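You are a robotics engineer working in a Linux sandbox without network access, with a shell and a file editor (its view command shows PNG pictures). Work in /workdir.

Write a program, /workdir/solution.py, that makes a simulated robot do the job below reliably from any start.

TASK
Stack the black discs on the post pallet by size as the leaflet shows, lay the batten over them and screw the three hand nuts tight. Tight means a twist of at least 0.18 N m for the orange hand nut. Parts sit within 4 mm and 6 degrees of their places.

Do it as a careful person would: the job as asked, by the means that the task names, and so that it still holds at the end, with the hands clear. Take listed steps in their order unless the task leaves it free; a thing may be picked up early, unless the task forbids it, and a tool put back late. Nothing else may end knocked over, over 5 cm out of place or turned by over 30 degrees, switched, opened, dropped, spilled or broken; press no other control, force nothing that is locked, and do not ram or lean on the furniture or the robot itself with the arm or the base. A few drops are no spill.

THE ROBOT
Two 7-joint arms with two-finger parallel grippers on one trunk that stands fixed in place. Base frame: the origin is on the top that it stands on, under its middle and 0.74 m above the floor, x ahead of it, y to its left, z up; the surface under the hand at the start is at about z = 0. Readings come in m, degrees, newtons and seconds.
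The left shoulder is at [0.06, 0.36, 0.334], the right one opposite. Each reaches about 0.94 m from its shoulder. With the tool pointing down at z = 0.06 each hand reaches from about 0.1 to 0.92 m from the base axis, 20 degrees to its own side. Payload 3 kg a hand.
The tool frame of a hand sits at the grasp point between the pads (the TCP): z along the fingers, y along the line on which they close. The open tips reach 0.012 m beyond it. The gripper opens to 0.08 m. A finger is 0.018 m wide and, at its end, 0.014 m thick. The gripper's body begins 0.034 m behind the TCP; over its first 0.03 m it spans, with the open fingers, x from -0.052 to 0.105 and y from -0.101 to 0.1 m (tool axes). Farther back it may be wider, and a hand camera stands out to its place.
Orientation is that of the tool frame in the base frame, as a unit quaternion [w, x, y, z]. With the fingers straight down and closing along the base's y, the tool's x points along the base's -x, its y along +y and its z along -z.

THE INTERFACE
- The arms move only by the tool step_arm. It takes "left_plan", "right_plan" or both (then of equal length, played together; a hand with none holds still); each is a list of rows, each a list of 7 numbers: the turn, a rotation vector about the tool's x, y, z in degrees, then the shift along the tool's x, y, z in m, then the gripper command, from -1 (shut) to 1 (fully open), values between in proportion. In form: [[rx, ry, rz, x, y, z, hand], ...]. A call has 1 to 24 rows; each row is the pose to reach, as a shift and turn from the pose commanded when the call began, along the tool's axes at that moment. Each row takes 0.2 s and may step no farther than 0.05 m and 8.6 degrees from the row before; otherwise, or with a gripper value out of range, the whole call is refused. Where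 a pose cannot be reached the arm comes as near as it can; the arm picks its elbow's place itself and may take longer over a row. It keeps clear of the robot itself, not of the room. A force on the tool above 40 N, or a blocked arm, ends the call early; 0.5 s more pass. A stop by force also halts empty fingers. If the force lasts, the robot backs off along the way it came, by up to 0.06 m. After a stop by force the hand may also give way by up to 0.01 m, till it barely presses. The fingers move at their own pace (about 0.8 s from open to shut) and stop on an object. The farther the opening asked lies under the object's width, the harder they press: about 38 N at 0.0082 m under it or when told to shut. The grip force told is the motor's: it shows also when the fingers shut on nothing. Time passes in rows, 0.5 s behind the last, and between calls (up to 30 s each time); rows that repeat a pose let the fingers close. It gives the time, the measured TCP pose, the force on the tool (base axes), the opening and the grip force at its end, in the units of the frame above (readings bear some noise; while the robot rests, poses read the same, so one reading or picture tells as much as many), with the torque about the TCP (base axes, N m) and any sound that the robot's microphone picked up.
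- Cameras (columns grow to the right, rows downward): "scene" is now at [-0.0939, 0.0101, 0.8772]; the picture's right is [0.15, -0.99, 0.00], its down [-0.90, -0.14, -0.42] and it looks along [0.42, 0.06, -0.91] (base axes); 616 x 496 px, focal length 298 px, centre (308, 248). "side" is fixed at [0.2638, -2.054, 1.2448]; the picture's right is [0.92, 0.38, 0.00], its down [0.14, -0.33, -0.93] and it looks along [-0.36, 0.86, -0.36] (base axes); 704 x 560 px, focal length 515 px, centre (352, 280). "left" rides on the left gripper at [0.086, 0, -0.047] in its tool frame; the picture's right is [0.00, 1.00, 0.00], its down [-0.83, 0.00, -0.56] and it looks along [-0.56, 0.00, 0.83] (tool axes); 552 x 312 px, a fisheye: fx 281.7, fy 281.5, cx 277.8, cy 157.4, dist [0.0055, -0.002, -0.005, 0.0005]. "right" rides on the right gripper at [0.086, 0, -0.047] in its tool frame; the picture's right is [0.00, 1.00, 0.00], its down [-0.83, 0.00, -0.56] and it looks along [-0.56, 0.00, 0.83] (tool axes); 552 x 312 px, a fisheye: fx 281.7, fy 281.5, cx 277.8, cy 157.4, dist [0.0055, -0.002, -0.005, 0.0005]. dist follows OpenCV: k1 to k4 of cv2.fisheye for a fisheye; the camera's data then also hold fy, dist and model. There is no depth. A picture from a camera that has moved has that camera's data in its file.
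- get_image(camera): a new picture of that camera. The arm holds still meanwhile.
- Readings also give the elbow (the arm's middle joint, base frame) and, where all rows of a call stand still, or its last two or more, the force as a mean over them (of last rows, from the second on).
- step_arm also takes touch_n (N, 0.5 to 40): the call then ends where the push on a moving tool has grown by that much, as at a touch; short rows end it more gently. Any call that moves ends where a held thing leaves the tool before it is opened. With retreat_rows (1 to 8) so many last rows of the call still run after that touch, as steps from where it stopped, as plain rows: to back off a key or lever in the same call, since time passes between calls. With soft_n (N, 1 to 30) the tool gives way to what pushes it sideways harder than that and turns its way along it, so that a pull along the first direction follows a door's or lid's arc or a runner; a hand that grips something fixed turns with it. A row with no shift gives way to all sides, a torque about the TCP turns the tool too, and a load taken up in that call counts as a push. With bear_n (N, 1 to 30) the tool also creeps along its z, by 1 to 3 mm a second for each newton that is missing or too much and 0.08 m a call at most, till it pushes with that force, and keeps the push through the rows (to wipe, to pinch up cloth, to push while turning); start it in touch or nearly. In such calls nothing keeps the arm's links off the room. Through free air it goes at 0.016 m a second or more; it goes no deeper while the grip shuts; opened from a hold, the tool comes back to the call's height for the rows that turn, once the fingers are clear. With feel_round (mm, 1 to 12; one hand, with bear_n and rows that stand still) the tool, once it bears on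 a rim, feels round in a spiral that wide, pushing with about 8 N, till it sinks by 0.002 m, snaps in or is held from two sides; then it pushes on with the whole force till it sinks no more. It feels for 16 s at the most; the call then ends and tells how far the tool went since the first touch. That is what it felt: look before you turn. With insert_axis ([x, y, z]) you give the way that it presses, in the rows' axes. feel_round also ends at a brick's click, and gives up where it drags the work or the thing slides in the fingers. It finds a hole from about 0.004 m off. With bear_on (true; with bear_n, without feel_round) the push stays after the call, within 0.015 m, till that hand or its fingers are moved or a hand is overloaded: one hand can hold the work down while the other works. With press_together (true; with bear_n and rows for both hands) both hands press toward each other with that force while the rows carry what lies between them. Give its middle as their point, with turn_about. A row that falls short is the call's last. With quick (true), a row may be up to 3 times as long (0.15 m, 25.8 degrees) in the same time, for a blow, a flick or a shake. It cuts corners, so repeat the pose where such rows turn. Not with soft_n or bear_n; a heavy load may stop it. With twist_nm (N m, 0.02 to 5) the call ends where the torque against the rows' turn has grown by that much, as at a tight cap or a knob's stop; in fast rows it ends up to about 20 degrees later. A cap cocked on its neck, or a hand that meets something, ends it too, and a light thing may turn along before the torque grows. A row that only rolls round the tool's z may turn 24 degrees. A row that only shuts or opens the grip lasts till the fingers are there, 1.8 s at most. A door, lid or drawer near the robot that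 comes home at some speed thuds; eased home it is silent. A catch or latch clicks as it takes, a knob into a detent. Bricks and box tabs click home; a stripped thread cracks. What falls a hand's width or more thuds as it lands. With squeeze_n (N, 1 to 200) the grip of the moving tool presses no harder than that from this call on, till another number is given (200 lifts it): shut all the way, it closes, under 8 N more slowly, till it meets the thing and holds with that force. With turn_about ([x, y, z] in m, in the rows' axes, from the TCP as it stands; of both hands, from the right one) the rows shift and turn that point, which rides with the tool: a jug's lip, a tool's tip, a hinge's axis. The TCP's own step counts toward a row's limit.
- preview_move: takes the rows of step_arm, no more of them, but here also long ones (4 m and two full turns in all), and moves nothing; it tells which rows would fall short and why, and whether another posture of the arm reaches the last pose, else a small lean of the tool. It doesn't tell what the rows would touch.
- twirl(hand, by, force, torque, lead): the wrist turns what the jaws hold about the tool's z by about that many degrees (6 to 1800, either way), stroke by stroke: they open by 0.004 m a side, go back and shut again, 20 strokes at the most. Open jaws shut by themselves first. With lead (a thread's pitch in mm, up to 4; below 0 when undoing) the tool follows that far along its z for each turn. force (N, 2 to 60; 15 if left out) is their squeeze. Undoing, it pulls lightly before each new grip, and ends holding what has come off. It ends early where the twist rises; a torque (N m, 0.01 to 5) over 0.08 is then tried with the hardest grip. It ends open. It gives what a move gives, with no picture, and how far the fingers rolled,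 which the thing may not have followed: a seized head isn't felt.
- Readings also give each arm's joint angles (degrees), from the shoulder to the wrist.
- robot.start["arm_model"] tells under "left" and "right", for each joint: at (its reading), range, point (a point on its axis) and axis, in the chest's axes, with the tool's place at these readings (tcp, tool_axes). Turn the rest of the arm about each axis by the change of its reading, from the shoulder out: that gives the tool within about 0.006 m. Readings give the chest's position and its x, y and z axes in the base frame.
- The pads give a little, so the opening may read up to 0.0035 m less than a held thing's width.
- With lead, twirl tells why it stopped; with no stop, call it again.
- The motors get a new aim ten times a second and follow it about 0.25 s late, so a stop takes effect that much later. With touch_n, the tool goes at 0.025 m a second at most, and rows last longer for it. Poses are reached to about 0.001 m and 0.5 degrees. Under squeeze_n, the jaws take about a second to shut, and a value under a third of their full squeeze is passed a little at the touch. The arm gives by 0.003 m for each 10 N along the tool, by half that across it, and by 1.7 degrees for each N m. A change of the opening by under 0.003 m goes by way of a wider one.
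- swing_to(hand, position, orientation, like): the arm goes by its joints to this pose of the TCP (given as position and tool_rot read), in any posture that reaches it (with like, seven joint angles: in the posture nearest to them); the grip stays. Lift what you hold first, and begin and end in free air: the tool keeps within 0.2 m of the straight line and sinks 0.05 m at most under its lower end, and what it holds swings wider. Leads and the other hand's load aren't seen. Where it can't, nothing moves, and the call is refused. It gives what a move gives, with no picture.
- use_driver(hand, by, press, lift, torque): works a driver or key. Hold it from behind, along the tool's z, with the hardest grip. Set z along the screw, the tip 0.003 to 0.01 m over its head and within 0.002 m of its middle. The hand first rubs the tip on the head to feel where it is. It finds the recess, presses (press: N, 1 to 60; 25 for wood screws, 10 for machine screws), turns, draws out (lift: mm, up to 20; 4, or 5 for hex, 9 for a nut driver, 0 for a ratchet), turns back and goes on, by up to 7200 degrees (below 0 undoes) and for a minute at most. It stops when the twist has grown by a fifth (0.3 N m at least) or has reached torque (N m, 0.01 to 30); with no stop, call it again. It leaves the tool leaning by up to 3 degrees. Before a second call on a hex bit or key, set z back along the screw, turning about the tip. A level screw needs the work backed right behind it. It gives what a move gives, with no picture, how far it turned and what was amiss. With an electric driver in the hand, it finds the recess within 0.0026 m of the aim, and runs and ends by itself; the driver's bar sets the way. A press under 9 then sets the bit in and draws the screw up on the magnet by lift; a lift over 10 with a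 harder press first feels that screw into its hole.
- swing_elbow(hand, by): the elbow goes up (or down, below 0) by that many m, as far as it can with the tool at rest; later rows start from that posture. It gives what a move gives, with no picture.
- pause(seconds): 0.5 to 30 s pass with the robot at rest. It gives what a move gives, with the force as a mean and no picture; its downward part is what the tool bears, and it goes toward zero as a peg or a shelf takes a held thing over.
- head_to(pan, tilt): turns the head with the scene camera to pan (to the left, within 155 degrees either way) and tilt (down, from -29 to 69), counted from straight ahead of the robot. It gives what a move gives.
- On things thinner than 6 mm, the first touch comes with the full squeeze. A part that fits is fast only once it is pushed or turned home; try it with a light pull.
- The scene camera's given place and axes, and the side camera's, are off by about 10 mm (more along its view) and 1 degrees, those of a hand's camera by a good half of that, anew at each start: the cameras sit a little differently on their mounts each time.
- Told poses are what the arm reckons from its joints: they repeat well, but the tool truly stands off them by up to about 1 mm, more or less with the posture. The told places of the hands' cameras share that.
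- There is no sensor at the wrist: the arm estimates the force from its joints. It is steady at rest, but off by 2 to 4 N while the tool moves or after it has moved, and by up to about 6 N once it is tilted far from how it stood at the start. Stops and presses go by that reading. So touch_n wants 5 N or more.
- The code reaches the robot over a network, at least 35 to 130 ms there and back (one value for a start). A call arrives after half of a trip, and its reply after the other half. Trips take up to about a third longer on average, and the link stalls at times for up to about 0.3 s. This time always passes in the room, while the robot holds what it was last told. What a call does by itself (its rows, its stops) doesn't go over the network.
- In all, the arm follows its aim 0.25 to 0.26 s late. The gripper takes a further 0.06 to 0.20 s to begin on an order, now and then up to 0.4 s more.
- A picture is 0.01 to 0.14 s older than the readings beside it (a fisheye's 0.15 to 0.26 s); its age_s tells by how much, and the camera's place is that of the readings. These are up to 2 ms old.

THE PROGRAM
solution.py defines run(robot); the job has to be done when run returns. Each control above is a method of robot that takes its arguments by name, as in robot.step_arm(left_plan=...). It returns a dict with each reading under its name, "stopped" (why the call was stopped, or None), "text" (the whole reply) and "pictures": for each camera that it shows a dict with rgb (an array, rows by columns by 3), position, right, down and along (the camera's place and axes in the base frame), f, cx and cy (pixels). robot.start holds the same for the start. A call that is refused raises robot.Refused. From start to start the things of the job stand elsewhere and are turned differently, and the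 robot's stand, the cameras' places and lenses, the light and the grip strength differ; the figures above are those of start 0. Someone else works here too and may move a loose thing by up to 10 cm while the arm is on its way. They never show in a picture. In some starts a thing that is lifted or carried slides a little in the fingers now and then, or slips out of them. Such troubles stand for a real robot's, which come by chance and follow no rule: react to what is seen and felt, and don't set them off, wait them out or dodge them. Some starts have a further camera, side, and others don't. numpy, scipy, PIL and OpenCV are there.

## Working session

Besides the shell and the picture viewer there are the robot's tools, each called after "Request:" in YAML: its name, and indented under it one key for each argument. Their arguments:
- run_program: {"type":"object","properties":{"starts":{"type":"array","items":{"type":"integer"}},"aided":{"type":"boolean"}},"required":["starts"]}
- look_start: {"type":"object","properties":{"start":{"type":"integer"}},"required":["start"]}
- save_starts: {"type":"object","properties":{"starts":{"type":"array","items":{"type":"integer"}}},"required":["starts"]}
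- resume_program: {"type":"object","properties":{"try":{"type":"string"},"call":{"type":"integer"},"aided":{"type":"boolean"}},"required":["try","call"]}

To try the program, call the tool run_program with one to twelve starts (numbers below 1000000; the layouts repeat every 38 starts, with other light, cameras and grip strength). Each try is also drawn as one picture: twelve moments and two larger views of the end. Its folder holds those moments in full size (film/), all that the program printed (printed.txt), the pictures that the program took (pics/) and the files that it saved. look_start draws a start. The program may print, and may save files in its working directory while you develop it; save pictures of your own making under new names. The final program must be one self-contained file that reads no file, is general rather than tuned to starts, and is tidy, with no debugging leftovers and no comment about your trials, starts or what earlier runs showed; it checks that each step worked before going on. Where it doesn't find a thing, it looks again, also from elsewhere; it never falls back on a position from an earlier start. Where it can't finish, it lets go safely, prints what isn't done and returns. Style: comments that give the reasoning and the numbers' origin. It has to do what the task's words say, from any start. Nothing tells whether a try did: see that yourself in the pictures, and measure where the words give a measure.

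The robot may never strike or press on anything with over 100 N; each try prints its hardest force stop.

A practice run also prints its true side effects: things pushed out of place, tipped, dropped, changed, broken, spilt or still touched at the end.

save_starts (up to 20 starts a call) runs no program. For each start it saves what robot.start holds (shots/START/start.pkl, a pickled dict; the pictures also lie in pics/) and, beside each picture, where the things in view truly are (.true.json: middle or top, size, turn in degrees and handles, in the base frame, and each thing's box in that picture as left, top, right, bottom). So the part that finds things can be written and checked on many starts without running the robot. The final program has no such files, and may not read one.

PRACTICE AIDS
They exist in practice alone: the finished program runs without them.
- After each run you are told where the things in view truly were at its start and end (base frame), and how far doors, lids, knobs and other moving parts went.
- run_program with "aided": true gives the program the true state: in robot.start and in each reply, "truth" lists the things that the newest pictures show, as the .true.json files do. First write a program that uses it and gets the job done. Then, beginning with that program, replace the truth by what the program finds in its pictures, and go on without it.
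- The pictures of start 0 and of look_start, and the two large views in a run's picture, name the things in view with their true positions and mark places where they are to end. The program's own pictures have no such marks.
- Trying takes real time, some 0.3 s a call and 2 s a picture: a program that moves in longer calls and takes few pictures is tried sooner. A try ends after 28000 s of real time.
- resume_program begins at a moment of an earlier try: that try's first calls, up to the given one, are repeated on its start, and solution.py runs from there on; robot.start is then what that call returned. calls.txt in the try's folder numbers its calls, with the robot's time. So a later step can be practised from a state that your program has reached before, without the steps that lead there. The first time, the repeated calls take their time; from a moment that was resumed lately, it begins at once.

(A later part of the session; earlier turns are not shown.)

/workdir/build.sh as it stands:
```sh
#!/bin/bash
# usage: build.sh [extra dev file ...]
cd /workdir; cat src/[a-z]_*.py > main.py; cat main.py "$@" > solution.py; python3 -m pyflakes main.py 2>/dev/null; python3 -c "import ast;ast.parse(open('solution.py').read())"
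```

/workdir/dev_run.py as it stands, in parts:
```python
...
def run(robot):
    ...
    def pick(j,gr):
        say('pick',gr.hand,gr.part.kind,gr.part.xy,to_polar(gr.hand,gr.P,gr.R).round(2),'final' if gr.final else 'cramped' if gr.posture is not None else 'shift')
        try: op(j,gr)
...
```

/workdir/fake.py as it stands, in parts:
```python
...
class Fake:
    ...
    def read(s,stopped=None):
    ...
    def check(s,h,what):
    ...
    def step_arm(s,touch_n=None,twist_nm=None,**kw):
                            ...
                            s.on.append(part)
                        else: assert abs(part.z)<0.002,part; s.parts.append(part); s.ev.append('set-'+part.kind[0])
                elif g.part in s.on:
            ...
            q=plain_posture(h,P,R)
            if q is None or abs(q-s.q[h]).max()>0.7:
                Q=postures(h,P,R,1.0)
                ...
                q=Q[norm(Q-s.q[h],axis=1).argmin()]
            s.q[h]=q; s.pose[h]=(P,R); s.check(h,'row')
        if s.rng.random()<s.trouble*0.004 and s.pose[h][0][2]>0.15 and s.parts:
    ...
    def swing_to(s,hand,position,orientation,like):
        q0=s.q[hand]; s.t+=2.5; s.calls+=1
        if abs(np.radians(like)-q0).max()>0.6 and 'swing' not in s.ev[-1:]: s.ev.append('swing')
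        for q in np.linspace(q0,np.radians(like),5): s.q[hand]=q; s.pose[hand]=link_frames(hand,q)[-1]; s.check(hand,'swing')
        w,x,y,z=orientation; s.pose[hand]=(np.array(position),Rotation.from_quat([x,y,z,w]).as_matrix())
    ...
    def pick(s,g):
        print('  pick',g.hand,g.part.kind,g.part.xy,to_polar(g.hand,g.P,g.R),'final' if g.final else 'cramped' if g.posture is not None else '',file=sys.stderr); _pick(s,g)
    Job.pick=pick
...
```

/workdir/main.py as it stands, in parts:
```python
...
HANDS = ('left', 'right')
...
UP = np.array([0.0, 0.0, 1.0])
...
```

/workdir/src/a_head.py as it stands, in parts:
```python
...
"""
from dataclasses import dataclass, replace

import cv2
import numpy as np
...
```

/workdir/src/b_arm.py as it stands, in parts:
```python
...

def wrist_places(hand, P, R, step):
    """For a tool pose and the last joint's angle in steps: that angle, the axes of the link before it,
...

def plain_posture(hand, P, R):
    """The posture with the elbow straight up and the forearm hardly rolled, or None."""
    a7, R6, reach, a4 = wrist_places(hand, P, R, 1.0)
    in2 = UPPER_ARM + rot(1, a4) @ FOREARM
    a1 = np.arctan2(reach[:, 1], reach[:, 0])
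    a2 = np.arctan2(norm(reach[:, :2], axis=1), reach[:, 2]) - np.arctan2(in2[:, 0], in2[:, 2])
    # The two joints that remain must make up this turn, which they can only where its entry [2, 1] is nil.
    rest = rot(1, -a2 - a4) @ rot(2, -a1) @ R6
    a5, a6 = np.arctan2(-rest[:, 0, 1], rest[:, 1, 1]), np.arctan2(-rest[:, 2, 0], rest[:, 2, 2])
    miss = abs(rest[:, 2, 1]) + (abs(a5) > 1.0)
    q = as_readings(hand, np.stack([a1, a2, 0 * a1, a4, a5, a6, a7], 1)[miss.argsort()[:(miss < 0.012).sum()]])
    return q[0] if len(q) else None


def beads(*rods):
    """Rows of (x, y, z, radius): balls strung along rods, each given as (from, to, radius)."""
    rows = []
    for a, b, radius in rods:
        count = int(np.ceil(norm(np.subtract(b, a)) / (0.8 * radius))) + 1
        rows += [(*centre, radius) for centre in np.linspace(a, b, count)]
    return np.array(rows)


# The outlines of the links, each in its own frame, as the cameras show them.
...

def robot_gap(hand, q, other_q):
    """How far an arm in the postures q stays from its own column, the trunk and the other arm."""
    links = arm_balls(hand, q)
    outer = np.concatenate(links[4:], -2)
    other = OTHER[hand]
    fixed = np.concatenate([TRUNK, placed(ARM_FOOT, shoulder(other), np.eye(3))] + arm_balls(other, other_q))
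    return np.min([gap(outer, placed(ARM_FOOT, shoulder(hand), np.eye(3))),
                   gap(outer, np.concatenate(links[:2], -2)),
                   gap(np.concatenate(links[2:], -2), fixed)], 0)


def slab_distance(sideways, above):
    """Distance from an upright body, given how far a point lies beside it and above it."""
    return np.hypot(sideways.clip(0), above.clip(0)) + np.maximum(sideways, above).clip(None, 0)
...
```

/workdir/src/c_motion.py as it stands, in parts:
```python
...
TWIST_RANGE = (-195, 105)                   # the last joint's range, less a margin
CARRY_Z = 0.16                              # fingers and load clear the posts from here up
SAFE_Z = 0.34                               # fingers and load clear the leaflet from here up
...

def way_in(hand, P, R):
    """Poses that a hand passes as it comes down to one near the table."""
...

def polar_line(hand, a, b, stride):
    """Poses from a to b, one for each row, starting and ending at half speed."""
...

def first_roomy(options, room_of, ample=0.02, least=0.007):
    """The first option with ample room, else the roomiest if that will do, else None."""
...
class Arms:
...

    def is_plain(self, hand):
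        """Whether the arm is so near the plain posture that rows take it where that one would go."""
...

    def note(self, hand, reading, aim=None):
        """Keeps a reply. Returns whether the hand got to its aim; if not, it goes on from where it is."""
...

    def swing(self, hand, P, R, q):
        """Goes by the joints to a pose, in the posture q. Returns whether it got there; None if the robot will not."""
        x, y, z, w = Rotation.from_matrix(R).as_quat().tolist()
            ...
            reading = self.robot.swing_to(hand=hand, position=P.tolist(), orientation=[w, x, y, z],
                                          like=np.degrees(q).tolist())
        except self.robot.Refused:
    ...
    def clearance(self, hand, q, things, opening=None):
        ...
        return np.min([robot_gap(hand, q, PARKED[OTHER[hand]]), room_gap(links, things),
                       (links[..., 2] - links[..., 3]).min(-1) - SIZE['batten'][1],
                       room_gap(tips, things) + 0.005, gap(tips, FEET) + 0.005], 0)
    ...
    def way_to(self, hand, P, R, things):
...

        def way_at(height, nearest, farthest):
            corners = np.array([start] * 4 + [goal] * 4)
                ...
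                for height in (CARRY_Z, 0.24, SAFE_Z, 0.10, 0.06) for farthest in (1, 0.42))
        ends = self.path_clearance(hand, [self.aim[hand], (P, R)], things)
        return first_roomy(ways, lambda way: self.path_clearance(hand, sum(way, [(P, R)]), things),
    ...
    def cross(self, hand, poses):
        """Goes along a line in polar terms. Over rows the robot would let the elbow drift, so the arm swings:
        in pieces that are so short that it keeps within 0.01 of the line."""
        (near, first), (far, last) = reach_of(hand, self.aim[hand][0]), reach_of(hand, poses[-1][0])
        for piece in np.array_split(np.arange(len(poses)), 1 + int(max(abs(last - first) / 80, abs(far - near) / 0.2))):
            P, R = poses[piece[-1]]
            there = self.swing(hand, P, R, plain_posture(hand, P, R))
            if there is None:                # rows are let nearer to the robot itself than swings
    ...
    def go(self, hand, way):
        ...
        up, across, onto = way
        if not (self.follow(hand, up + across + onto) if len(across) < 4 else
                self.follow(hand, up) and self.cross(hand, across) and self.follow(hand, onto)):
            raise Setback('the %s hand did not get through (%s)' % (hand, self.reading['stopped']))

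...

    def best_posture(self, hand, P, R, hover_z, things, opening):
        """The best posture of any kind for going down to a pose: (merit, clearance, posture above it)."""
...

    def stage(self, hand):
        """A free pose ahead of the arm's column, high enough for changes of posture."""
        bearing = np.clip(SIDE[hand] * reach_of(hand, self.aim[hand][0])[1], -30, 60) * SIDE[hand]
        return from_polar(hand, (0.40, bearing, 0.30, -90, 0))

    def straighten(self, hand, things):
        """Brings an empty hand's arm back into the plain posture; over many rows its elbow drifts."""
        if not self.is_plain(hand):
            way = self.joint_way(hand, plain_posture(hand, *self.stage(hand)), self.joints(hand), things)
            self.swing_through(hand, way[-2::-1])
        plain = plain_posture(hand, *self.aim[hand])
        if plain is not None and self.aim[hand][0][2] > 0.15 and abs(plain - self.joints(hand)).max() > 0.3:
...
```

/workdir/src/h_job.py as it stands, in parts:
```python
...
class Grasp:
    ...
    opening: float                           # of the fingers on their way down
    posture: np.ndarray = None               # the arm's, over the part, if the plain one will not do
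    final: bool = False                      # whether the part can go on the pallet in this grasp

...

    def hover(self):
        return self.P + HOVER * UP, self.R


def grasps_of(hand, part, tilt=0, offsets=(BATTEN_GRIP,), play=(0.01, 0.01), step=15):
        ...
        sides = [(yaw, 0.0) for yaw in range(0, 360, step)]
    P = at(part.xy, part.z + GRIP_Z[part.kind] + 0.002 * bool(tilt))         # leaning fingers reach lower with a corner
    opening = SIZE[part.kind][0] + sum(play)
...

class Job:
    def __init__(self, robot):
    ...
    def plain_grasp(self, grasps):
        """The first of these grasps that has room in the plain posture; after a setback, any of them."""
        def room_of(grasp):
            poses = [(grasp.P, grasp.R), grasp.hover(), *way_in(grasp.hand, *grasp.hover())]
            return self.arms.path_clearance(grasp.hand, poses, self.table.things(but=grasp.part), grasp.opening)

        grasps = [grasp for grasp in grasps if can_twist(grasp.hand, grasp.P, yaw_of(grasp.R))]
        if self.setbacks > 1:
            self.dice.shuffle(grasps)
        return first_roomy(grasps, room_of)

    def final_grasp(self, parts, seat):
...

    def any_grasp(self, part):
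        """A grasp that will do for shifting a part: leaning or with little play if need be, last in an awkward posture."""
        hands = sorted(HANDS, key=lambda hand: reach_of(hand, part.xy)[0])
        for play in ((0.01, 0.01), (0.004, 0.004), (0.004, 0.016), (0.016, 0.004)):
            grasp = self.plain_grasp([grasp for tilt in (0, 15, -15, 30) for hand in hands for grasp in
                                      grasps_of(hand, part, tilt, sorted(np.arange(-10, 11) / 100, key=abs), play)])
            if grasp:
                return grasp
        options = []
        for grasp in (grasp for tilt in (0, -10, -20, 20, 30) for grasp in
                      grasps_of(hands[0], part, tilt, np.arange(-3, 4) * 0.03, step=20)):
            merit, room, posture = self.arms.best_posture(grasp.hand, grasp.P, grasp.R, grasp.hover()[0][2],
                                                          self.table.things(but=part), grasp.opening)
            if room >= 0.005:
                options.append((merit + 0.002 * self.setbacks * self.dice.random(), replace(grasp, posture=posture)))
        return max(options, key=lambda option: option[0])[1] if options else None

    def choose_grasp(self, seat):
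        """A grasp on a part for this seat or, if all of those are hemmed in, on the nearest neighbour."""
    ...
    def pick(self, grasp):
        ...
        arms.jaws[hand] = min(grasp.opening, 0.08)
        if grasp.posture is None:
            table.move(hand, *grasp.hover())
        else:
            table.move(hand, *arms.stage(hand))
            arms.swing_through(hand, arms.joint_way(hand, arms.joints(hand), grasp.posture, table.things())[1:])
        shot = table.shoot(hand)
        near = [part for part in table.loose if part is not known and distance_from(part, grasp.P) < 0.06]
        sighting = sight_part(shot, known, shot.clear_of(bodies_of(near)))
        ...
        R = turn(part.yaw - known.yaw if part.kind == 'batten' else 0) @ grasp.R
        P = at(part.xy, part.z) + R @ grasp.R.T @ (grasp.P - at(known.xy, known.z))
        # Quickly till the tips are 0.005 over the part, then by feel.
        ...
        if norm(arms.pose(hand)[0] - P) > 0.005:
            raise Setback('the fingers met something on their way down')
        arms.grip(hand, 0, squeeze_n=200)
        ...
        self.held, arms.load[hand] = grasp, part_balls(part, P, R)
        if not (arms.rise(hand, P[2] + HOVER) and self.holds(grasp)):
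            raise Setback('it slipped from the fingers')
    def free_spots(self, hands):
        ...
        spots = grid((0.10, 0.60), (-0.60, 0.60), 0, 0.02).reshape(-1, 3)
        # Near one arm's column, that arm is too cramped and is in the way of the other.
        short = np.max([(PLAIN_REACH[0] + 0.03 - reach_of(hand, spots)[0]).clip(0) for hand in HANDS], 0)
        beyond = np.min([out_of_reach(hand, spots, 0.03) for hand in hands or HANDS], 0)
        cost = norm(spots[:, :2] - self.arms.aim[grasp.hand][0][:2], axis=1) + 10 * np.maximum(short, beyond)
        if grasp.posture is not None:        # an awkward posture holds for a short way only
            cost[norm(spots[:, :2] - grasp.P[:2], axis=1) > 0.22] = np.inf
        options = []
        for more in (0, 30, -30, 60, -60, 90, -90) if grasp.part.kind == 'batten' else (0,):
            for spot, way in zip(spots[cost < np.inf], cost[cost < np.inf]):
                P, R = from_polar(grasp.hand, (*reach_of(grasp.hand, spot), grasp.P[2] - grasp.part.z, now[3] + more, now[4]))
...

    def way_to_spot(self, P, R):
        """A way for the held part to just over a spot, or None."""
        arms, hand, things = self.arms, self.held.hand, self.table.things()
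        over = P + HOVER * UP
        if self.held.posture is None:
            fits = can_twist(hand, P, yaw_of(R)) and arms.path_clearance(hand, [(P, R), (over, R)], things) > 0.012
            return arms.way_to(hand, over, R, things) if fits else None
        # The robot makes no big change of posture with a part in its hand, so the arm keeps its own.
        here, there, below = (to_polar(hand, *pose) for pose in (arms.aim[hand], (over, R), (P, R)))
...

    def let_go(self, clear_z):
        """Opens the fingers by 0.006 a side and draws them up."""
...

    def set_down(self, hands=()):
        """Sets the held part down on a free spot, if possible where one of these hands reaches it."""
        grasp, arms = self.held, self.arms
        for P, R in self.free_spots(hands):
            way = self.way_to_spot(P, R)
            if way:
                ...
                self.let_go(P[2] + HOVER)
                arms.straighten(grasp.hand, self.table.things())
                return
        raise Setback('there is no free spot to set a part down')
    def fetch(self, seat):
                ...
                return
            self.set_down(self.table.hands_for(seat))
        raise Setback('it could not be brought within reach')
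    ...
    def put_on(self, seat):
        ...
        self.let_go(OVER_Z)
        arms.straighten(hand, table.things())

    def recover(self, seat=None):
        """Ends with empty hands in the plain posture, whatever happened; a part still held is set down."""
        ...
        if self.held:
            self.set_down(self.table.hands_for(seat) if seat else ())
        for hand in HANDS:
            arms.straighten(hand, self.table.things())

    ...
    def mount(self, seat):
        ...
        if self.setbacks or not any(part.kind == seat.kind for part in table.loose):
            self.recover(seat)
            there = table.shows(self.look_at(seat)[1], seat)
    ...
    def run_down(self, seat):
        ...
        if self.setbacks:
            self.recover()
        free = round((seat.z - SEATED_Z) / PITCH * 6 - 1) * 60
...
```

```bash
cd /workdir && cp -r src src_bak1
python3 - <<'E'
p='src/b_arm.py'; s=open(p).read()
a=s.index('def wrist_places'); b=s.index('def beads')
s=s[:a]+'''def plain_posture(hand, P, R):
    """The joint angles (radians) for a tool pose with the elbow straight up and the forearm hardly rolled, or None.

    Each angle of the last joint fixes the wrist's place, and that fixes the shoulder and the elbow."""
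    a7 = np.radians(np.arange(-205, 116)) * joint_signs(hand)[6]
    R6 = R @ rot(2, -a7)
    reach = P - R6 @ WRIST_TO_TCP - shoulder(hand)
    upper, fore = norm(UPPER_ARM), norm(FOREARM)
    cosine = ((reach ** 2).sum(1) - upper ** 2 - fore ** 2) / (2 * upper * fore)
    a4 = np.arccos(cosine.clip(-1, 1)) + np.arctan2(UPPER_ARM[0], UPPER_ARM[2]) - np.arctan2(FOREARM[0], FOREARM[2])
    in2 = UPPER_ARM + rot(1, a4) @ FOREARM
    a1 = np.arctan2(reach[:, 1], reach[:, 0])
    a2 = np.arctan2(norm(reach[:, :2], axis=1), reach[:, 2]) - np.arctan2(in2[:, 0], in2[:, 2])
    # The two joints that remain must make up this turn, which they can only where its entry [2, 1] is nil.
    rest = rot(1, -a2 - a4) @ rot(2, -a1) @ R6
    a5, a6 = np.arctan2(-rest[:, 0, 1], rest[:, 1, 1]), np.arctan2(-rest[:, 2, 0], rest[:, 2, 2])
    q = np.stack([a1, a2, 0 * a1, a4, a5, a6, a7], 1) * joint_signs(hand)
    beyond = (abs(cosine) >= 1) | (abs(a5) > 1.0) | ((q < JOINT_RANGE[:, 0]) | (q > JOINT_RANGE[:, 1])).any(1)
    miss = abs(rest[:, 2, 1]) + beyond
    return q[miss.argmin()] if miss.min() < 0.012 else None


'''+s[b:]
a=s.index('def robot_gap'); b=s.index('def slab_distance')
s=s[:a]+'''def robot_gap(hand, q, other_q):
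    """How much room an arm in the postures q has to its own column, the trunk and the other arm.

    The robot itself halts an arm about 0.03 from its column and 0.035 from the other arm."""
    links = arm_balls(hand, q)
    inner, outer, moving = (np.concatenate(some, -2) for some in (links[:2], links[4:], links[2:]))
    other = OTHER[hand]
    other_arm = np.concatenate([placed(ARM_FOOT, shoulder(other), np.eye(3))] + arm_balls(other, other_q))
    return np.min([gap(outer, placed(ARM_FOOT, shoulder(hand), np.eye(3))) - 0.025, gap(outer, inner) - 0.025,
                   gap(moving, other_arm) - 0.03, gap(moving, TRUNK)], 0)


'''+s[b:]
open(p,'w').write(s)

p='src/c_motion.py'; s=open(p).read()
a=s.index('    def is_plain'); b=s.index('    def note(')
s=s[:a]+s[b:]
a=s.index('    def best_posture'); b=s.index('    def stage')
s=s[:a]+s[b:]
a=s.index('    def stage')
s=s[:a]+'''    def stage(self, hand):
        """A free pose high up ahead of the arm's column."""
        bearing = np.clip(SIDE[hand] * reach_of(hand, self.aim[hand][0])[1], -30, 60) * SIDE[hand]
        return from_polar(hand, (0.40, bearing, 0.30, -90, 0))

    def straighten(self, hand):
        """Brings an arm in free air back into the plain posture; over many rows its elbow drifts."""
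        plain = plain_posture(hand, *self.aim[hand])
        if plain is not None and self.aim[hand][0][2] > 0.15 and abs(plain - self.joints(hand)).max() > 0.3:
            self.swing(hand, *self.aim[hand])
'''
s=s.replace('''    def swing(self, hand, P, R, q):
        """Goes by the joints to a pose, in the posture q. Returns''','''    def swing(self, hand, P, R):
        """Goes by the joints to a pose, in the plain posture. Returns''').replace("like=np.degrees(q).tolist())","like=np.degrees(plain_posture(hand, P, R)).tolist())")
s=s.replace('''            P, R = poses[piece[-1]]
            there = self.swing(hand, P, R, plain_posture(hand, P, R))''','''            there = self.swing(hand, *poses[piece[-1]])''')
s=s.replace("(links[..., 2] - links[..., 3]).min(-1) - SIZE['batten'][1],","(links[..., 2] - links[..., 3]).min(-1) + 0.005,")
open(p,'w').write(s)

p='src/h_job.py'; s=open(p).read()
s=s.replace("    posture: np.ndarray = None               # the arm's, over the part, if the plain one will not do\n","")
s=s.replace('''        return self.P + HOVER * UP, self.R
''','''        return self.back(HOVER), self.R
''').replace('''    def hover(self):''','''    def back(self, height):
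        """The place back along the fingers that is higher by so much."""
        return self.P + self.R[:, 2] * height / self.R[2, 2]

    def hover(self):''')
a=s.index("    P = at(part.xy, part.z + GRIP_Z[part.kind] + 0.002"); b=s.index('class Job')
s=s[:a]+'''    # A leaning finger reaches lowest with a corner, which is to meet the part's widest place. Leaning
    # far, it is the hand's body that comes nearest to the table; that keeps 0.004 off.
    sine, cosine = np.sin(np.radians(tilt)), np.cos(np.radians(tilt))
    corner = max(0.012 * sine - 0.009 * cosine, 0.0)
    P = at(part.xy, part.z + max(GRIP_Z[part.kind] + 0.002 * bool(tilt), 0.052 * sine - 0.040 * cosine + 0.004))
    opening = SIZE[part.kind][0] + sum(play)
    return [Grasp(hand, part, P + down(yaw) @ (-offset - corner, (play[0] - play[1]) / 2, 0), down(yaw, tilt), opening)
            for yaw, offset in sides if opening < 0.0801]


'''+s[b:]
a=s.index("    def any_grasp"); b=s.index('    def choose_grasp')
s=s[:a]+'''    def any_grasp(self, part):
        """A grasp that will do for shifting a part, leaning or with little play if need be.

        Leaning by 45 degrees a hand comes within 0.13 of its own column's axis, by 55 within 0.114."""
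        hands = sorted(HANDS, key=lambda hand: reach_of(hand, part.xy)[0])
        offsets = sorted(np.arange(-10, 11) / 100, key=abs)
        for play in ((0.01, 0.01), (0.004, 0.004), (0.004, 0.016), (0.016, 0.004)):
            for tilts in ((0, 15, -15, 30), (40, 45, 50, 55)):
                grasp = self.plain_grasp([grasp for hand in hands for tilt in tilts
                                          for grasp in grasps_of(hand, part, tilt, offsets, play)])
                if grasp:
                    return grasp
        return None

'''+s[b:]
a=s.index("        if grasp.posture is None:"); b=s.index("        shot = table.shoot(hand)\n        near")
s=s[:a]+"        table.move(hand, *grasp.hover())\n"+s[b:]
a=s.index("        P = at(part.xy, part.z) + R @"); b=s.index("            raise Setback('the fingers met something on their way down')")
s=s[:a]+'''        grasp = replace(grasp, P=at(part.xy, part.z) + R @ grasp.R.T @ (grasp.P - at(known.xy, known.z)), R=R)
        # Quickly till the tips are 0.005 over the part, then by feel.
        if arms.straight(hand, grasp.back(part.z + SIZE[part.kind][1] + 0.02 - grasp.P[2]), R):
            arms.straight(hand, grasp.P, stride=0.004, touch_n=TOUCH_N)
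        if norm(arms.pose(hand)[0] - grasp.P) > 0.005:
'''+s[b:]
s=s.replace("if not (arms.rise(hand, P[2] + HOVER) and self.holds(grasp)):","if not (arms.straight(hand, grasp.back(HOVER)) and self.holds(grasp)):")
s=s.replace('''        if grasp.posture is not None:        # an awkward posture holds for a short way only
            cost[norm(spots[:, :2] - grasp.P[:2], axis=1) > 0.22] = np.inf
''','').replace("for spot, way in zip(spots[cost < np.inf], cost[cost < np.inf]):","for spot, way in zip(spots, cost):")
a=s.index("    def way_to_spot"); b=s.index("    def let_go")
s=s[:a]+'''    def way_to_spot(self, P, R):
        """A way for the held part to just over a spot, or None."""
        arms, hand, things = self.arms, self.held.hand, self.table.things()
        over = P + HOVER * UP
        fits = can_twist(hand, P, yaw_of(R)) and arms.path_clearance(hand, [(P, R), (over, R)], things) > 0.008
        return arms.way_to(hand, over, R, things) if fits else None

'''+s[b:]
s=s.replace("                arms.straighten(grasp.hand, self.table.things())\n","")
s=s.replace("arms.straighten(hand, table.things())","arms.straighten(hand)").replace("arms.straighten(hand, self.table.things())","arms.straighten(hand)")
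open(p,'w').write(s)

p='fake.py'; s=open(p).read()
a=s.index("            if q is None or abs(q-s.q[h]).max()>0.7:"); b=s.index("            s.q[h]=q; s.pose[h]=(P,R); s.check(h,'row')")
s=s[:a]+"            if q is None: s.ev.append('SHORT'); return s.read()\n"+s[b:]
s=s.replace("'final' if g.final else 'cramped' if g.posture is not None else ''","'final' if g.final else ''")
s=s.replace("        if abs(np.radians(like)-q0).max()>0.6 and 'swing' not in s.ev[-1:]: s.ev.append('swing')\n","")
s=s.replace("s.ev.append('set-'+part.kind[0])","s.ev.append(part.kind[0]+h[0].upper()+'%d'%to_polar(h,p,r)[4].round())")
open(p,'w').write(s)
p='dev_run.py'; s=open(p).read()
s=s.replace("'final' if gr.final else 'cramped' if gr.posture is not None else 'shift'","'final' if gr.final else 'shift'")
open(p,'w').write(s)
E
./build.sh; (timeout 560 python3 fake.py 0 0 0 9 26 36 12 33 > /tmp/a.txt & timeout 560 python3 fake.py 0 0 22 31 24 20 30 10 > /tmp/b.txt; wait); cat /tmp/a.txt /tmp/b.txt | cut -c1-400
```

```text
0 sim 886 calls 411 pics 77 cpu 14 on 16 [2200 2200 2200] room 0.008 tips row t=568[0.4   0.3   0.018] lL45 mL0 sL15 nL30 | Done.
9 sim 978 calls 450 pics 77 cpu 19 on 16 [2200 2200 2200] room 0.013 robot row t=151[0.187 0.376 0.022] lL50 mL15 mR45 nR-15 | Done.
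26 sim 664 calls 328 pics 58 cpu 138 on 2 [] room 0.006 tips row t=186[0.34  0.12  0.018] nR30 sL30 bL-15 bL0 bL0 bL0 bL0 bL0 bL0 bL0 bL0 bL0 bL15 bL-15 bL30 bL30 bL-15 bL30 | large disc 3: it could not be brought within reach / large disc 3: it could not be brought within reach / large disc 3: it could not be brought within reach / Not done: large disc 3, and 19 steps after it.
36 sim 870 calls 401 pics 76 cpu 13 on 16 [2200 2200 2200] room 0.009 robot row t=541[0.146 0.441 0.024] lL15 sL15 nL55 | Done.
12 sim 1345 calls 633 pics 85 cpu 33 on 16 [2200 2200 2200] room 0.011 robot row t=432[0.14  0.02  0.017] lL0 lL15 mL15 mL0 mR15 mL0 sL15 bR15 nL55 nR-15 nR45 nL30 | Done.
33 sim 727 calls 364 pics 58 cpu 142 on 2 [] room 0.009 links row t=715[0.22  0.    0.018] nR0 bL0 bR15 bR0 bL0 bL0 bL0 bL0 bL0 bL0 bL0 bL0 bL0 bR30 bL0 bL-15 bL-15 bL30 | large disc 3: it could not be brought within reach / large disc 3: it could not be brought within reach / large disc 3: it could not be brought within reach / Not done: large disc 3, and 19 steps after it.
22 sim 948 calls 441 pics 78 cpu 12 on 16 [2200 2200 2200] room 0.013 links row t=255[ 0.608 -0.154  0.017] lL30 mL-15 sL0 nL30 nL-15 | Done.
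31 sim 925 calls 422 pics 76 cpu 10 on 16 [2200 2200 2200] room 0.007 robot row t=287[ 0.105 -0.019  0.019] lL30 mR30 nR30 | Done.
24 sim 1011 calls 459 pics 76 cpu 13 on 16 [2200 2200 2200] room 0.007 robot row t=348[0.298 0.346 0.059] lL30 sL15 nL45 | Done.
20 sim 951 calls 440 pics 77 cpu 12 on 16 [2200 2200 2200] room 0.013 links row t=356[0.424 0.015 0.105] lL45 mR15 mL50 sL0 | Done.
30 sim 936 calls 435 pics 77 cpu 11 on 16 [2200 2200 2200] room 0.009 robot row t=557[ 0.15  -0.249  0.018] lL30 sR15 nL-15 nL45 | Done.
10 sim 936 calls 434 pics 77 cpu 11 on 16 [2200 2200 2200] room 0.012 robot row t=597[ 0.16  -0.256  0.018] lR0 mR40 nR30 nL-15 | Done.
```

```bash
cd /workdir && cat > t26.py <<'E'
from t17 import *
for n,xy in ((26,(0.03,0.202)),(33,(0.01,0.186)),(16,(0.083,-0.005))):
    F,j,t=setup(n); p=min(F.parts,key=lambda p:norm(p.xy-xy)); a=j.arms; T=[F.pal,F.leaf]
    print(n,p,[(o.kind,o.xy) for o in F.parts if norm(o.xy-p.xy)<0.2])
    for h in HANDS:
      for tilt in (0,15,30,35,40,45,50,55,60):
        o=[]
        for g in grasps_of(h,p,tilt,step=15):
            if not can_twist(h,g.P,yaw_of(g.R)): continue
            c=[a.path_clearance(h,[x],T,g.opening) for x in ((g.P,g.R),g.hover())]
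            if min(c)>(0.004 if n!=16 else -0.012):
                pol=to_polar(h,*g.hover())
                gate=[a.path_clearance(h,[from_polar(h,pol+np.array([0,SIDE[h]*b,0,0,0])*f) for f in (.33,.66,1)]+way_in(h,*from_polar(h,pol+np.array([0,SIDE[h]*b,0,0,0]))),T,g.opening) for b in (0,25,50)]
                o.append('tw%.0f:%s%s'%(twist_of(h,g.P,yaw_of(g.R)),np.round(np.array(c)*1000).astype(int),np.round(np.array(gate)*1000).astype(int)))
        if o: print(' ',h,tilt,' '.join(o))
E
python3 t26.py
```

```text
26 Thing(kind='large', xy=array([0.03 , 0.202]), yaw=np.float64(-2.7008127985826173e-13), z=0.0) [('small', array([0.21 , 0.234])), ('nut', array([0.048, 0.095])), ('large', array([0.03 , 0.202]))]
  left 35 tw26:[17 26][-39  26   4] tw41:[17 45][-31  35  15] tw56:[17 39][-26  29  36]
  left 40 tw26:[23 23][-41  30  -1] tw40:[25 37][-27  22  21] tw55:[20 37][-23  15  44]
  left 45 tw25:[17 22][-42  25  -1] tw40:[20 25][-27   6  27] tw55:[20 27][-26   2  48]
  left 50 tw25:[ 8 10][-35  13   0] tw40:[14 13][-30  -9  16] tw55:[14 15][-21  -7  48]
  left 55 tw54:[10  5][-14  -7  46] tw69:[ 8 31][  3 -18  52]
  left 60 tw69:[10 32][ 19 -19  52]
33 Thing(kind='large', xy=array([0.01 , 0.186]), yaw=np.float64(-4.3606648708659657e-13), z=0.0) [('large', array([0.01 , 0.186]))]
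  left 30 tw31:[13  9][-45  -3  28] tw46:[15 42][-41  23  28]
  left 35 tw46:[23 33][-38  27  16] tw61:[26 29][-34  31   8]
  left 40 tw46:[25 22][-40  20   3] tw61:[25 21][-25  22  -2]
  left 45 tw46:[20 10][-36   9  -7] tw60:[20 14][-27  15  -8] tw75:[10 21][-27  32 -18]
  left 50 tw75:[12 15][-23  25 -20]
  left 55 tw75:[10 11][-12   7 -19]
  left 60 tw74:[10  8][ -6  -1 -11]
16 Thing(kind='nut', xy=array([ 0.083, -0.005]), yaw=np.float64(-2.5321995467433522), z=0.0) [('batten', array([0.23 , 0.115])), ('nut', array([ 0.153, -0.128])), ('nut', array([ 0.083, -0.005]))]
  left 15 tw26:[-11   1][ -4  29 -17]
  left 30 tw26:[-6 20][  8  39 -19] tw41:[-10  27][ 15  36 -22]
  left 35 tw11:[-10  17][  6  27 -21] tw26:[-6 26][ 13  32 -14] tw41:[-11  32][ 20  25 -13] tw56:[-12  33][ 27  26 -21] tw71:[-11  33][ 33  29 -20]
  left 40 tw11:[-7 23][ 12  15 -12] tw26:[-5 30][ 19  25 -24] tw41:[-8 36][ 27   9 -10] tw56:[-9 40][ 33  10 -12] tw71:[-7 40][ 39  18 -17]
  left 45 tw11:[-4 23][20  3 -3] tw26:[-2 37][ 28  18 -19] tw41:[-4 43][ 34  -5 -22] tw56:[-4 48][ 41  -5 -17] tw71:[-4 50][ 47   2 -14]
  left 50 tw11:[-1 11][ 10  -7 -15] tw26:[ 3 44][ 37   4 -25] tw41:[ 3 51][ 44 -18 -28] tw56:[ 2 52][ 50 -16 -24] tw71:[ 1 52][ 52  -9 -22]
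  left 55 tw11:[-1 -2][ -2 -10 -30] tw26:[ 4 52][ 48 -12 -50] tw41:[10 52][ 52 -18 -54] tw56:[10 52][ 52 -16 -40] tw71:[10 52][ 52 -13 -15]
  left 60 tw26:[ 4 52][ 52 -27 -77] tw41:[10 52][ 52 -19 -74] tw56:[10 52][ 52 -20 -39] tw71:[10 52][ 52 -25 -26]
  right 30 tw56:[-10  26][15 35 23] tw41:[-6 18][ 7 37 35] tw26:[-5 10][-2 41 26]
  right 35 tw71:[-12  32][28 31  6] tw56:[-9 31][20 30 11] tw41:[-5 25][12 30 25] tw26:[-1 16][ 3 34 12]
  right 40 tw71:[-9 41][34 26  2] tw56:[-8 36][26 20 -2] tw41:[-5 29][19 13 16] tw26:[-1 24][10 26 -1]
  right 45 tw71:[-6 49][42 19  5] tw56:[-5 43][ 35   6 -15] tw41:[-3 36][26 -4  3] tw26:[-1 28][ 18  16 -13]
  right 50 tw71:[ 0 52][51  5  5] tw56:[ 0 50][ 44  -6 -25] tw41:[ 1 43][ 35 -20 -15] tw26:[ 2 36][ 27   8 -18] tw11:[-11  27][ 18   0 -13]
  right 55 tw71:[10 52][ 52 -10   1] tw56:[10 52][ 52  -8 -18] tw41:[ 8 51][ 47 -26 -41] tw26:[ 2 41][ 30  -2 -39] tw11:[-6  9][ -6 -13 -21]
  right 60 tw70:[10 27][ 27 -27 -10] tw56:[10 47][ 47 -20 -20] tw41:[ 9 52][ 52 -19 -68] tw26:[ 2 35][ 22 -16 -66] tw11:[-3 -6][-29 -14 -47]
```

```bash
cd /workdir && python3 - <<'E'
p='src/c_motion.py'; s=open(p).read()
a=s.index('def way_in'); b=s.index('def polar_line')
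s=s[:a]+s[b:]
s=s.replace('''def first_roomy''','''def legs_between(hand, corners, stride):
    return [polar_line(hand, a, b, stride) for a, b in zip(corners, corners[1:])]


def way_up(polar, height, swerve, nearest=PLAIN_REACH[0]):
    """The corners, in polar terms, of a way up to a height. Near its column an arm has little room to
    rise, so it first goes outward, and before that swerves to the front if the trunk is in the way."""
    corners = np.array([polar] * 4)
    if polar[0] < nearest:
        corners[1:, 1] -= np.sign(polar[1]) * swerve
        corners[2:, 0] = nearest
    corners[3, 2] = max(polar[2], height)
    return corners


def first_roomy''')
a=s.index('        def way_at('); b=s.index('        ends = self.path_clearance')
s=s[:a]+'''        def way_at(height, swerve, nearest, farthest):
            up, onto = way_up(start, height, swerve, nearest), way_up(goal, height, swerve, nearest)[::-1]
            corners = np.array([*up, up[-1], onto[0], *onto])
            corners[4:6, 0] = corners[4:6, 0].clip(None, farthest)      # drawn in, it passes in front of the leaflet
            legs = legs_between(hand, corners, stride)
            return sum(legs[:4], []), legs[4], sum(legs[5:], [])

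        ways = (way_at(height, swerve, nearest, farthest)
                for swerve, nearest in ((0, PLAIN_REACH[0]), (SWERVE, PLAIN_REACH[0]), (0, 0))
                for height in (CARRY_Z, 0.24, SAFE_Z, 0.10, 0.06) for farthest in (1, 0.42))
'''+s[b:]
s=s.replace('''CARRY_Z = 0.16  ''','''SWERVE = 25                                 # takes a hand between its column and the trunk out to the front
CARRY_Z = 0.16  ''')
open(p,'w').write(s)
p='src/h_job.py'; s=open(p).read()
a=s.index('        def room_of(grasp):'); b=s.index('        grasps = [grasp for grasp in grasps if can_twist')
s=s[:a]+'''        def room_of(grasp):
            def along(poses):
                return self.arms.path_clearance(grasp.hand, poses, self.table.things(but=grasp.part), grasp.opening)

            room = along([(grasp.P, grasp.R), grasp.hover()])
            ways = (way_up(to_polar(grasp.hand, *grasp.hover()), CARRY_Z, swerve) for swerve in (0, SWERVE))
            return room if room < 0 else min(room, max(along(sum(legs_between(grasp.hand, way, 0.04), [])) for way in ways))

'''+s[b:]
open(p,'w').write(s)
E
./build.sh; (timeout 570 python3 fake.py 0 0 26 16 $(seq 0 15) > /tmp/a.txt & timeout 570 python3 fake.py 0 0 33 $(seq 17 25) 27 28 29 30 31 32 34 35 36 37 > /tmp/b.txt; wait); cat /tmp/a.txt /tmp/b.txt | cut -c1-330 | sed 's/calls.*cpu/cpu/; s/\[2200 2200 2200\]//'
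```

```text
26 sim 1202 cpu 23 on 16  room 0.002 tips row t=556[ 0.4   -0.28   0.016] lL40 mL15 mR0 mR55 sR15 sR0 sR0 sL30 nR30 | Done.
16 sim 950 cpu 18 on 16  room 0.008 links row t=571[0.42  0.36  0.018] lL40 mL15 nR-15 nL55 | Done.
0 sim 888 cpu 13 on 16  room 0.009 links row t=570[0.42  0.32  0.018] lL45 mL0 sL15 nL30 | Done.
1 sim 1049 cpu 19 on 16  room 0.008 robot row t=691[ 0.12  -0.02   0.039] lR-15 mL15 bL0 bR15 nR30 nL-15 | Done.
2 sim 919 cpu 15 on 16  room 0.013 links row t=338[0.417 0.097 0.105] lL30 mL0 mL0 nL40 | Done.
3 sim 899 cpu 14 on 16  room 0.007 robot row t=504[ 0.159 -0.049  0.023] lL30 mL15 sR0 nL15 | Done.
4 sim 874 cpu 14 on 16  room 0.013 links row t=294[0.376 0.121 0.105] lL15 nL30 | Done.
5 sim 966 cpu 17 on 16  room 0.007 robot row t=137[0.173 0.246 0.24 ] lL-15 mR0 sR15 nL15 | Done.
6 sim 913 cpu 14 on 16  room 0.013 links row t=336[0.421 0.095 0.105] lL30 mL0 nL30 | Done.
7 sim 823 cpu 12 on 16  room 0.013 links row t=284[0.396 0.137 0.105] lL0 | Done.
8 sim 851 cpu 13 on 16  room 0.014 tips row t=716[ 0.425 -0.002  0.133] lL30 mL15 | Done.
9 sim 978 cpu 20 on 16  room 0.013 robot row t=151[0.187 0.376 0.022] lL50 mL15 mR45 nR-15 | Done.
10 sim 936 cpu 10 on 16  room 0.012 robot row t=597[ 0.16  -0.256  0.018] lR0 mR40 nR30 nL-15 | Done.
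11 sim 855 cpu 9 on 16  room 0.010 links row t=176[0.44  0.24  0.022] lR-15 | Done.
12 sim 1345 cpu 32 on 16  room 0.011 robot row t=432[0.14  0.02  0.017] lL0 lL15 mL15 mL0 mR15 mL0 sL15 bR15 nL55 nR-15 nR45 nL30 | Done.
13 sim 864 cpu 15 on 16  room 0.006 tips row t=414[ 0.477 -0.383  0.016] mR15 nR30 | Done.
14 sim 854 cpu 13 on 16  room 0.013 links row t=300[0.38  0.003 0.105] lL40 nL30 | Done.
15 sim 866 cpu 12 on 16  room 0.010 robot row t=269[ 0.071 -0.086  0.017] lL30 nL15 nL15 | Done.
33 sim 986 cpu 23 on 16  room 0.011 tips row t=343[ 0.152 -0.265  0.019] lL30 mL15 mR50 sR30 sL30 | Done.
17 sim 910 cpu 16 on 16  room 0.013 links row t=301[0.36  0.145 0.105] lL45 sL0 nL30 | Done.
18 sim 876 cpu 14 on 16  room 0.013 links row t=457[0.219 0.178 0.016] lL45 nL15 | Done.
19 sim 902 cpu 13 on 16  room 0.009 links row t=581[0.42  0.34  0.018] lL30 nL30 | Done.
20 sim 951 cpu 16 on 16  room 0.013 links row t=356[0.424 0.015 0.105] lL45 mR15 mL50 sL0 | Done.
21 sim 940 cpu 16 on 16  room 0.006 tips row t=445[0.308 0.187 0.018] lL40 bR30 nL15 nL15 | Done.
22 sim 948 cpu 13 on 16  room 0.013 links row t=255[ 0.608 -0.154  0.017] lL30 mL-15 sL0 nL30 nL-15 | Done.
23 sim 895 cpu 15 on 16  room 0.013 robot row t=498[0.175 0.037 0.016] lL30 bL0 | Done.
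24 sim 1014 cpu 11 on 16  room 0.007 robot row t=348[0.298 0.346 0.059] lL30 sL15 nL45 | Done.
25 sim 888 cpu 11 on 16  room 0.006 tips swing t=448[0.223 0.023 0.06 ] mL15 bL30 nL40 nL15 | Done.
27 sim 876 cpu 9 on 16  room 0.004 tips row t=559[0.4   0.3   0.018] lL15 mL-15 nL30 | Done.
28 sim 879 cpu 10 on 16  room 0.009 robot row t=273[0.317 0.359 0.122] lL15 nL30 nL15 | Done.
29 sim 1258 cpu 43 on 16  room 0.004 tips row t=467[0.263 0.243 0.018] lL40 sL0 bR15 bR0 bR0 bR0 bR0 bR0 bR15 bR0 bR0 bR15 bR0 bR0 nL40 | batten: it could not be brought within reach / batten: it could not be brought within reach / Done.
30 sim 936 cpu 15 on 16  room 0.009 robot row t=557[ 0.15  -0.249  0.018] lL30 sR15 nL-15 nL45 | Done.
31 sim 894 cpu 9 on 16  room 0.007 robot row t=287[ 0.105 -0.019  0.019] lL30 mR30 nL30 | Done.
32 sim 943 cpu 10 on 16  room 0.013 links row t=336[ 0.405 -0.108  0.105] lR-15 mL-15 sR0 nL0 | Done.
34 sim 929 cpu 14 on 16  room 0.008 links row t=593[0.247 0.374 0.021] lL30 sL0 bR0 nR30 | Done.
35 sim 937 cpu 19 on 16  room 0.008 robot row t=627[0.171 0.252 0.016] lL30 mL0 bL0 | Done.
36 sim 870 cpu 13 on 16  room 0.009 robot row t=541[0.146 0.441 0.024] lL15 sL15 nL55 | Done.
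37 sim 924 cpu 12 on 16  room 0.005 tips row t=487[0.244 0.249 0.016] lL30 mL15 sL0 nL40 nL0 | Done.
```

```bash
cd /workdir && V=1 python3 fake.py 0 0 29 2>&1 | grep -E "batten|NOWAY" | cut -c1-150 | head -8; python3 - <<'E'
from t17 import *
F,j,t=setup(29); print(F.pal,F.leaf,[(p.kind,p.xy) for p in F.parts if p.kind=='nut'])
seat=seats()[12]
for h in HANDS: print(h,t.yaws_over(h,seat),reach_of(h,F.pal.xy))
E
```

```text
  pick right batten [0.266 0.143] [  0.636  71.409   0.018 -20.561  15.   ] 
  pick right batten [ 0.134 -0.069] [   0.398   72.474    0.016 -170.211    0.   ] 
  pick right batten [ 0.096 -0.034] [   0.369   76.456    0.016 -136.229    0.   ] 
  pick right batten [ 0.131 -0.033] [   0.432   73.993    0.016 -167.492    0.   ] 
  pick right batten [ 0.13  -0.067] [   0.389   72.794    0.016 -167.173    0.   ] 
  pick right batten [ 0.083 -0.047] [   0.359   76.645    0.016 -135.004    0.   ] 
  pick right batten [ 0.125 -0.041] [ 0.383 75.643  0.018 15.383 15.   ] 
  pick right batten [ 0.129 -0.071] [   0.383   72.454    0.016 -166.208    0.   ] 
Thing(kind='pallet', xy=array([0.384, 0.091]), yaw=np.float64(-89.72193043511213), z=0.0) Thing(kind='leaflet', xy=array([0.653, 0.1  ]), yaw=np.float64(-87.5), z=0.0) [('nut', array([ 0.22 , -0.054])), ('nut', array([0.215, 0.343])), ('nut', array([ 0.297, -0.166]))]
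left [np.float64(0.27806956488787193), np.float64(25.278069564887872), np.float64(-24.721930435112128), np.float64(50.27806956488787), np.float64(-49.72193043511213)] (np.float64(0.4212755324328353), np.float64(-39.63106658984819))
right [np.float64(0.27806956488787193), np.float64(25.278069564887872), np.float64(-24.721930435112128), np.float64(50.27806956488787), np.float64(-49.72193043511213)] (np.float64(0.5558190894711263), np.float64(54.28611406990434))
```

```bash
cd /workdir && python3 - <<'E'
p='src/h_job.py'; s=open(p).read()
s=s.replace('''    def set_down(self, hands=()):
        """Sets the held part down on a free spot, if possible where one of these hands reaches it."""
        grasp, arms = self.held, self.arms
        for P, R in self.free_spots(hands):
''','''    def set_down(self):
        """Sets the held part down on a free spot, if possible on one from where it can go on the pallet."""
        grasp, arms = self.held, self.arms
        seat = next(seat for seat in seats() if seat.kind == grasp.part.kind)
        spots = self.free_spots(self.table.hands_for(seat))
        handy = (spot for spot in spots[:3] + spots[3:150:7] if self.final_grasp([grasp.part_at(*spot)], seat))
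        for P, R in chain(handy, spots):
''')
s=s.replace("self.set_down(self.table.hands_for(seat) if seat else ())","self.set_down()").replace("self.set_down(self.table.hands_for(seat))","self.set_down()")
s=s.replace("def recover(self, seat=None):","def recover(self):").replace("self.recover(seat)","self.recover()")
s=s.replace('''        short = np.max([(PLAIN_REACH[0] + 0.03 - reach_of(hand, spots)[0]).clip(0) for hand in HANDS], 0)
''','''        short = np.max([PLAIN_REACH[0] + 0.03 - reach_of(hand, spots)[0] for hand in HANDS] + [0.2 - spots[:, 0]], 0)
''').replace("# Near one arm's column, that arm is too cramped and is in the way of the other.","# Near one arm's column, that arm is too cramped and is in the way of the other; likewise at the trunk.")
open(p,'w').write(s)
p='src/a_head.py'; s=open(p).read()
s=s.replace("from dataclasses import dataclass, replace\n","from dataclasses import dataclass, replace\nfrom itertools import chain\n")
open(p,'w').write(s)
E
./build.sh; (timeout 570 python3 fake.py 0 0 29 1 21 25 > /tmp/a.txt & timeout 570 python3 fake.py 0 0 12 26 35 > /tmp/b.txt; wait); cat /tmp/a.txt /tmp/b.txt | cut -c1-330 | sed 's/calls.*cpu/cpu/; s/\[2200 2200 2200\]//'
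```

```text
29 sim 923 cpu 21 on 16  room 0.004 tips row t=467[0.263 0.243 0.018] lL40 sL0 bR15 nL40 | Done.
1 sim 994 cpu 20 on 16  room 0.014 tips row t=862[ 0.372 -0.097  0.133] lR-15 mL15 bL0 nR30 | Done.
21 sim 940 cpu 19 on 16  room 0.006 tips row t=445[0.308 0.187 0.018] lL40 bR30 nL15 nL15 | Done.
25 sim 891 cpu 16 on 16  room 0.006 tips swing t=448[0.223 0.023 0.06 ] mL15 bL30 nL40 nL15 | Done.
12 sim 1248 cpu 30 on 16  room 0.012 links row t=873[ 0.2   -0.02   0.018] lL0 lL15 mL15 mL0 mR15 sL15 bR15 nL55 nR-15 nR45 | Done.
26 sim 1204 cpu 21 on 16  room 0.002 tips row t=556[ 0.4   -0.28   0.016] lL40 mL15 mR0 mR55 sR15 sR0 sR0 sL30 nR30 | Done.
35 sim 937 cpu 19 on 16  room 0.008 robot row t=627[0.171 0.252 0.016] lL30 mL0 bL0 | Done.
```

```bash
cd /workdir && python3 - <<'E'
p='src/c_motion.py'; s=open(p).read()
old=s[s.index("        if not (self.follow(hand, up + across + onto) if len"):s.index("            raise Setback('the %s hand did not get through")]
s=s.replace(old,'''        if len(across) < 4 or min(across[0][0][2], across[-1][0][2]) < CARRY_Z - 0.001:     # low down, rows are truer
            there = self.follow(hand, up + across + onto)
        else:
            there = self.follow(hand, up) and self.cross(hand, across) and self.follow(hand, onto)
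        if not there:
''')
s=s.replace("it keeps within 0.01 of the line","it keeps within 0.017 of the line")
open(p,'w').write(s)
E
./build.sh dev_log.py dev_run.py; python3 fake.py 0 0 25 | cut -c1-200
```

```text
25 sim 884 calls 409 pics 77 cpu 17 on 16 [2200 2200 2200] room 0.006 tips row t=441[0.219 0.046 0.06 ] mL15 bL30 nL40 nL15 | Done.
```

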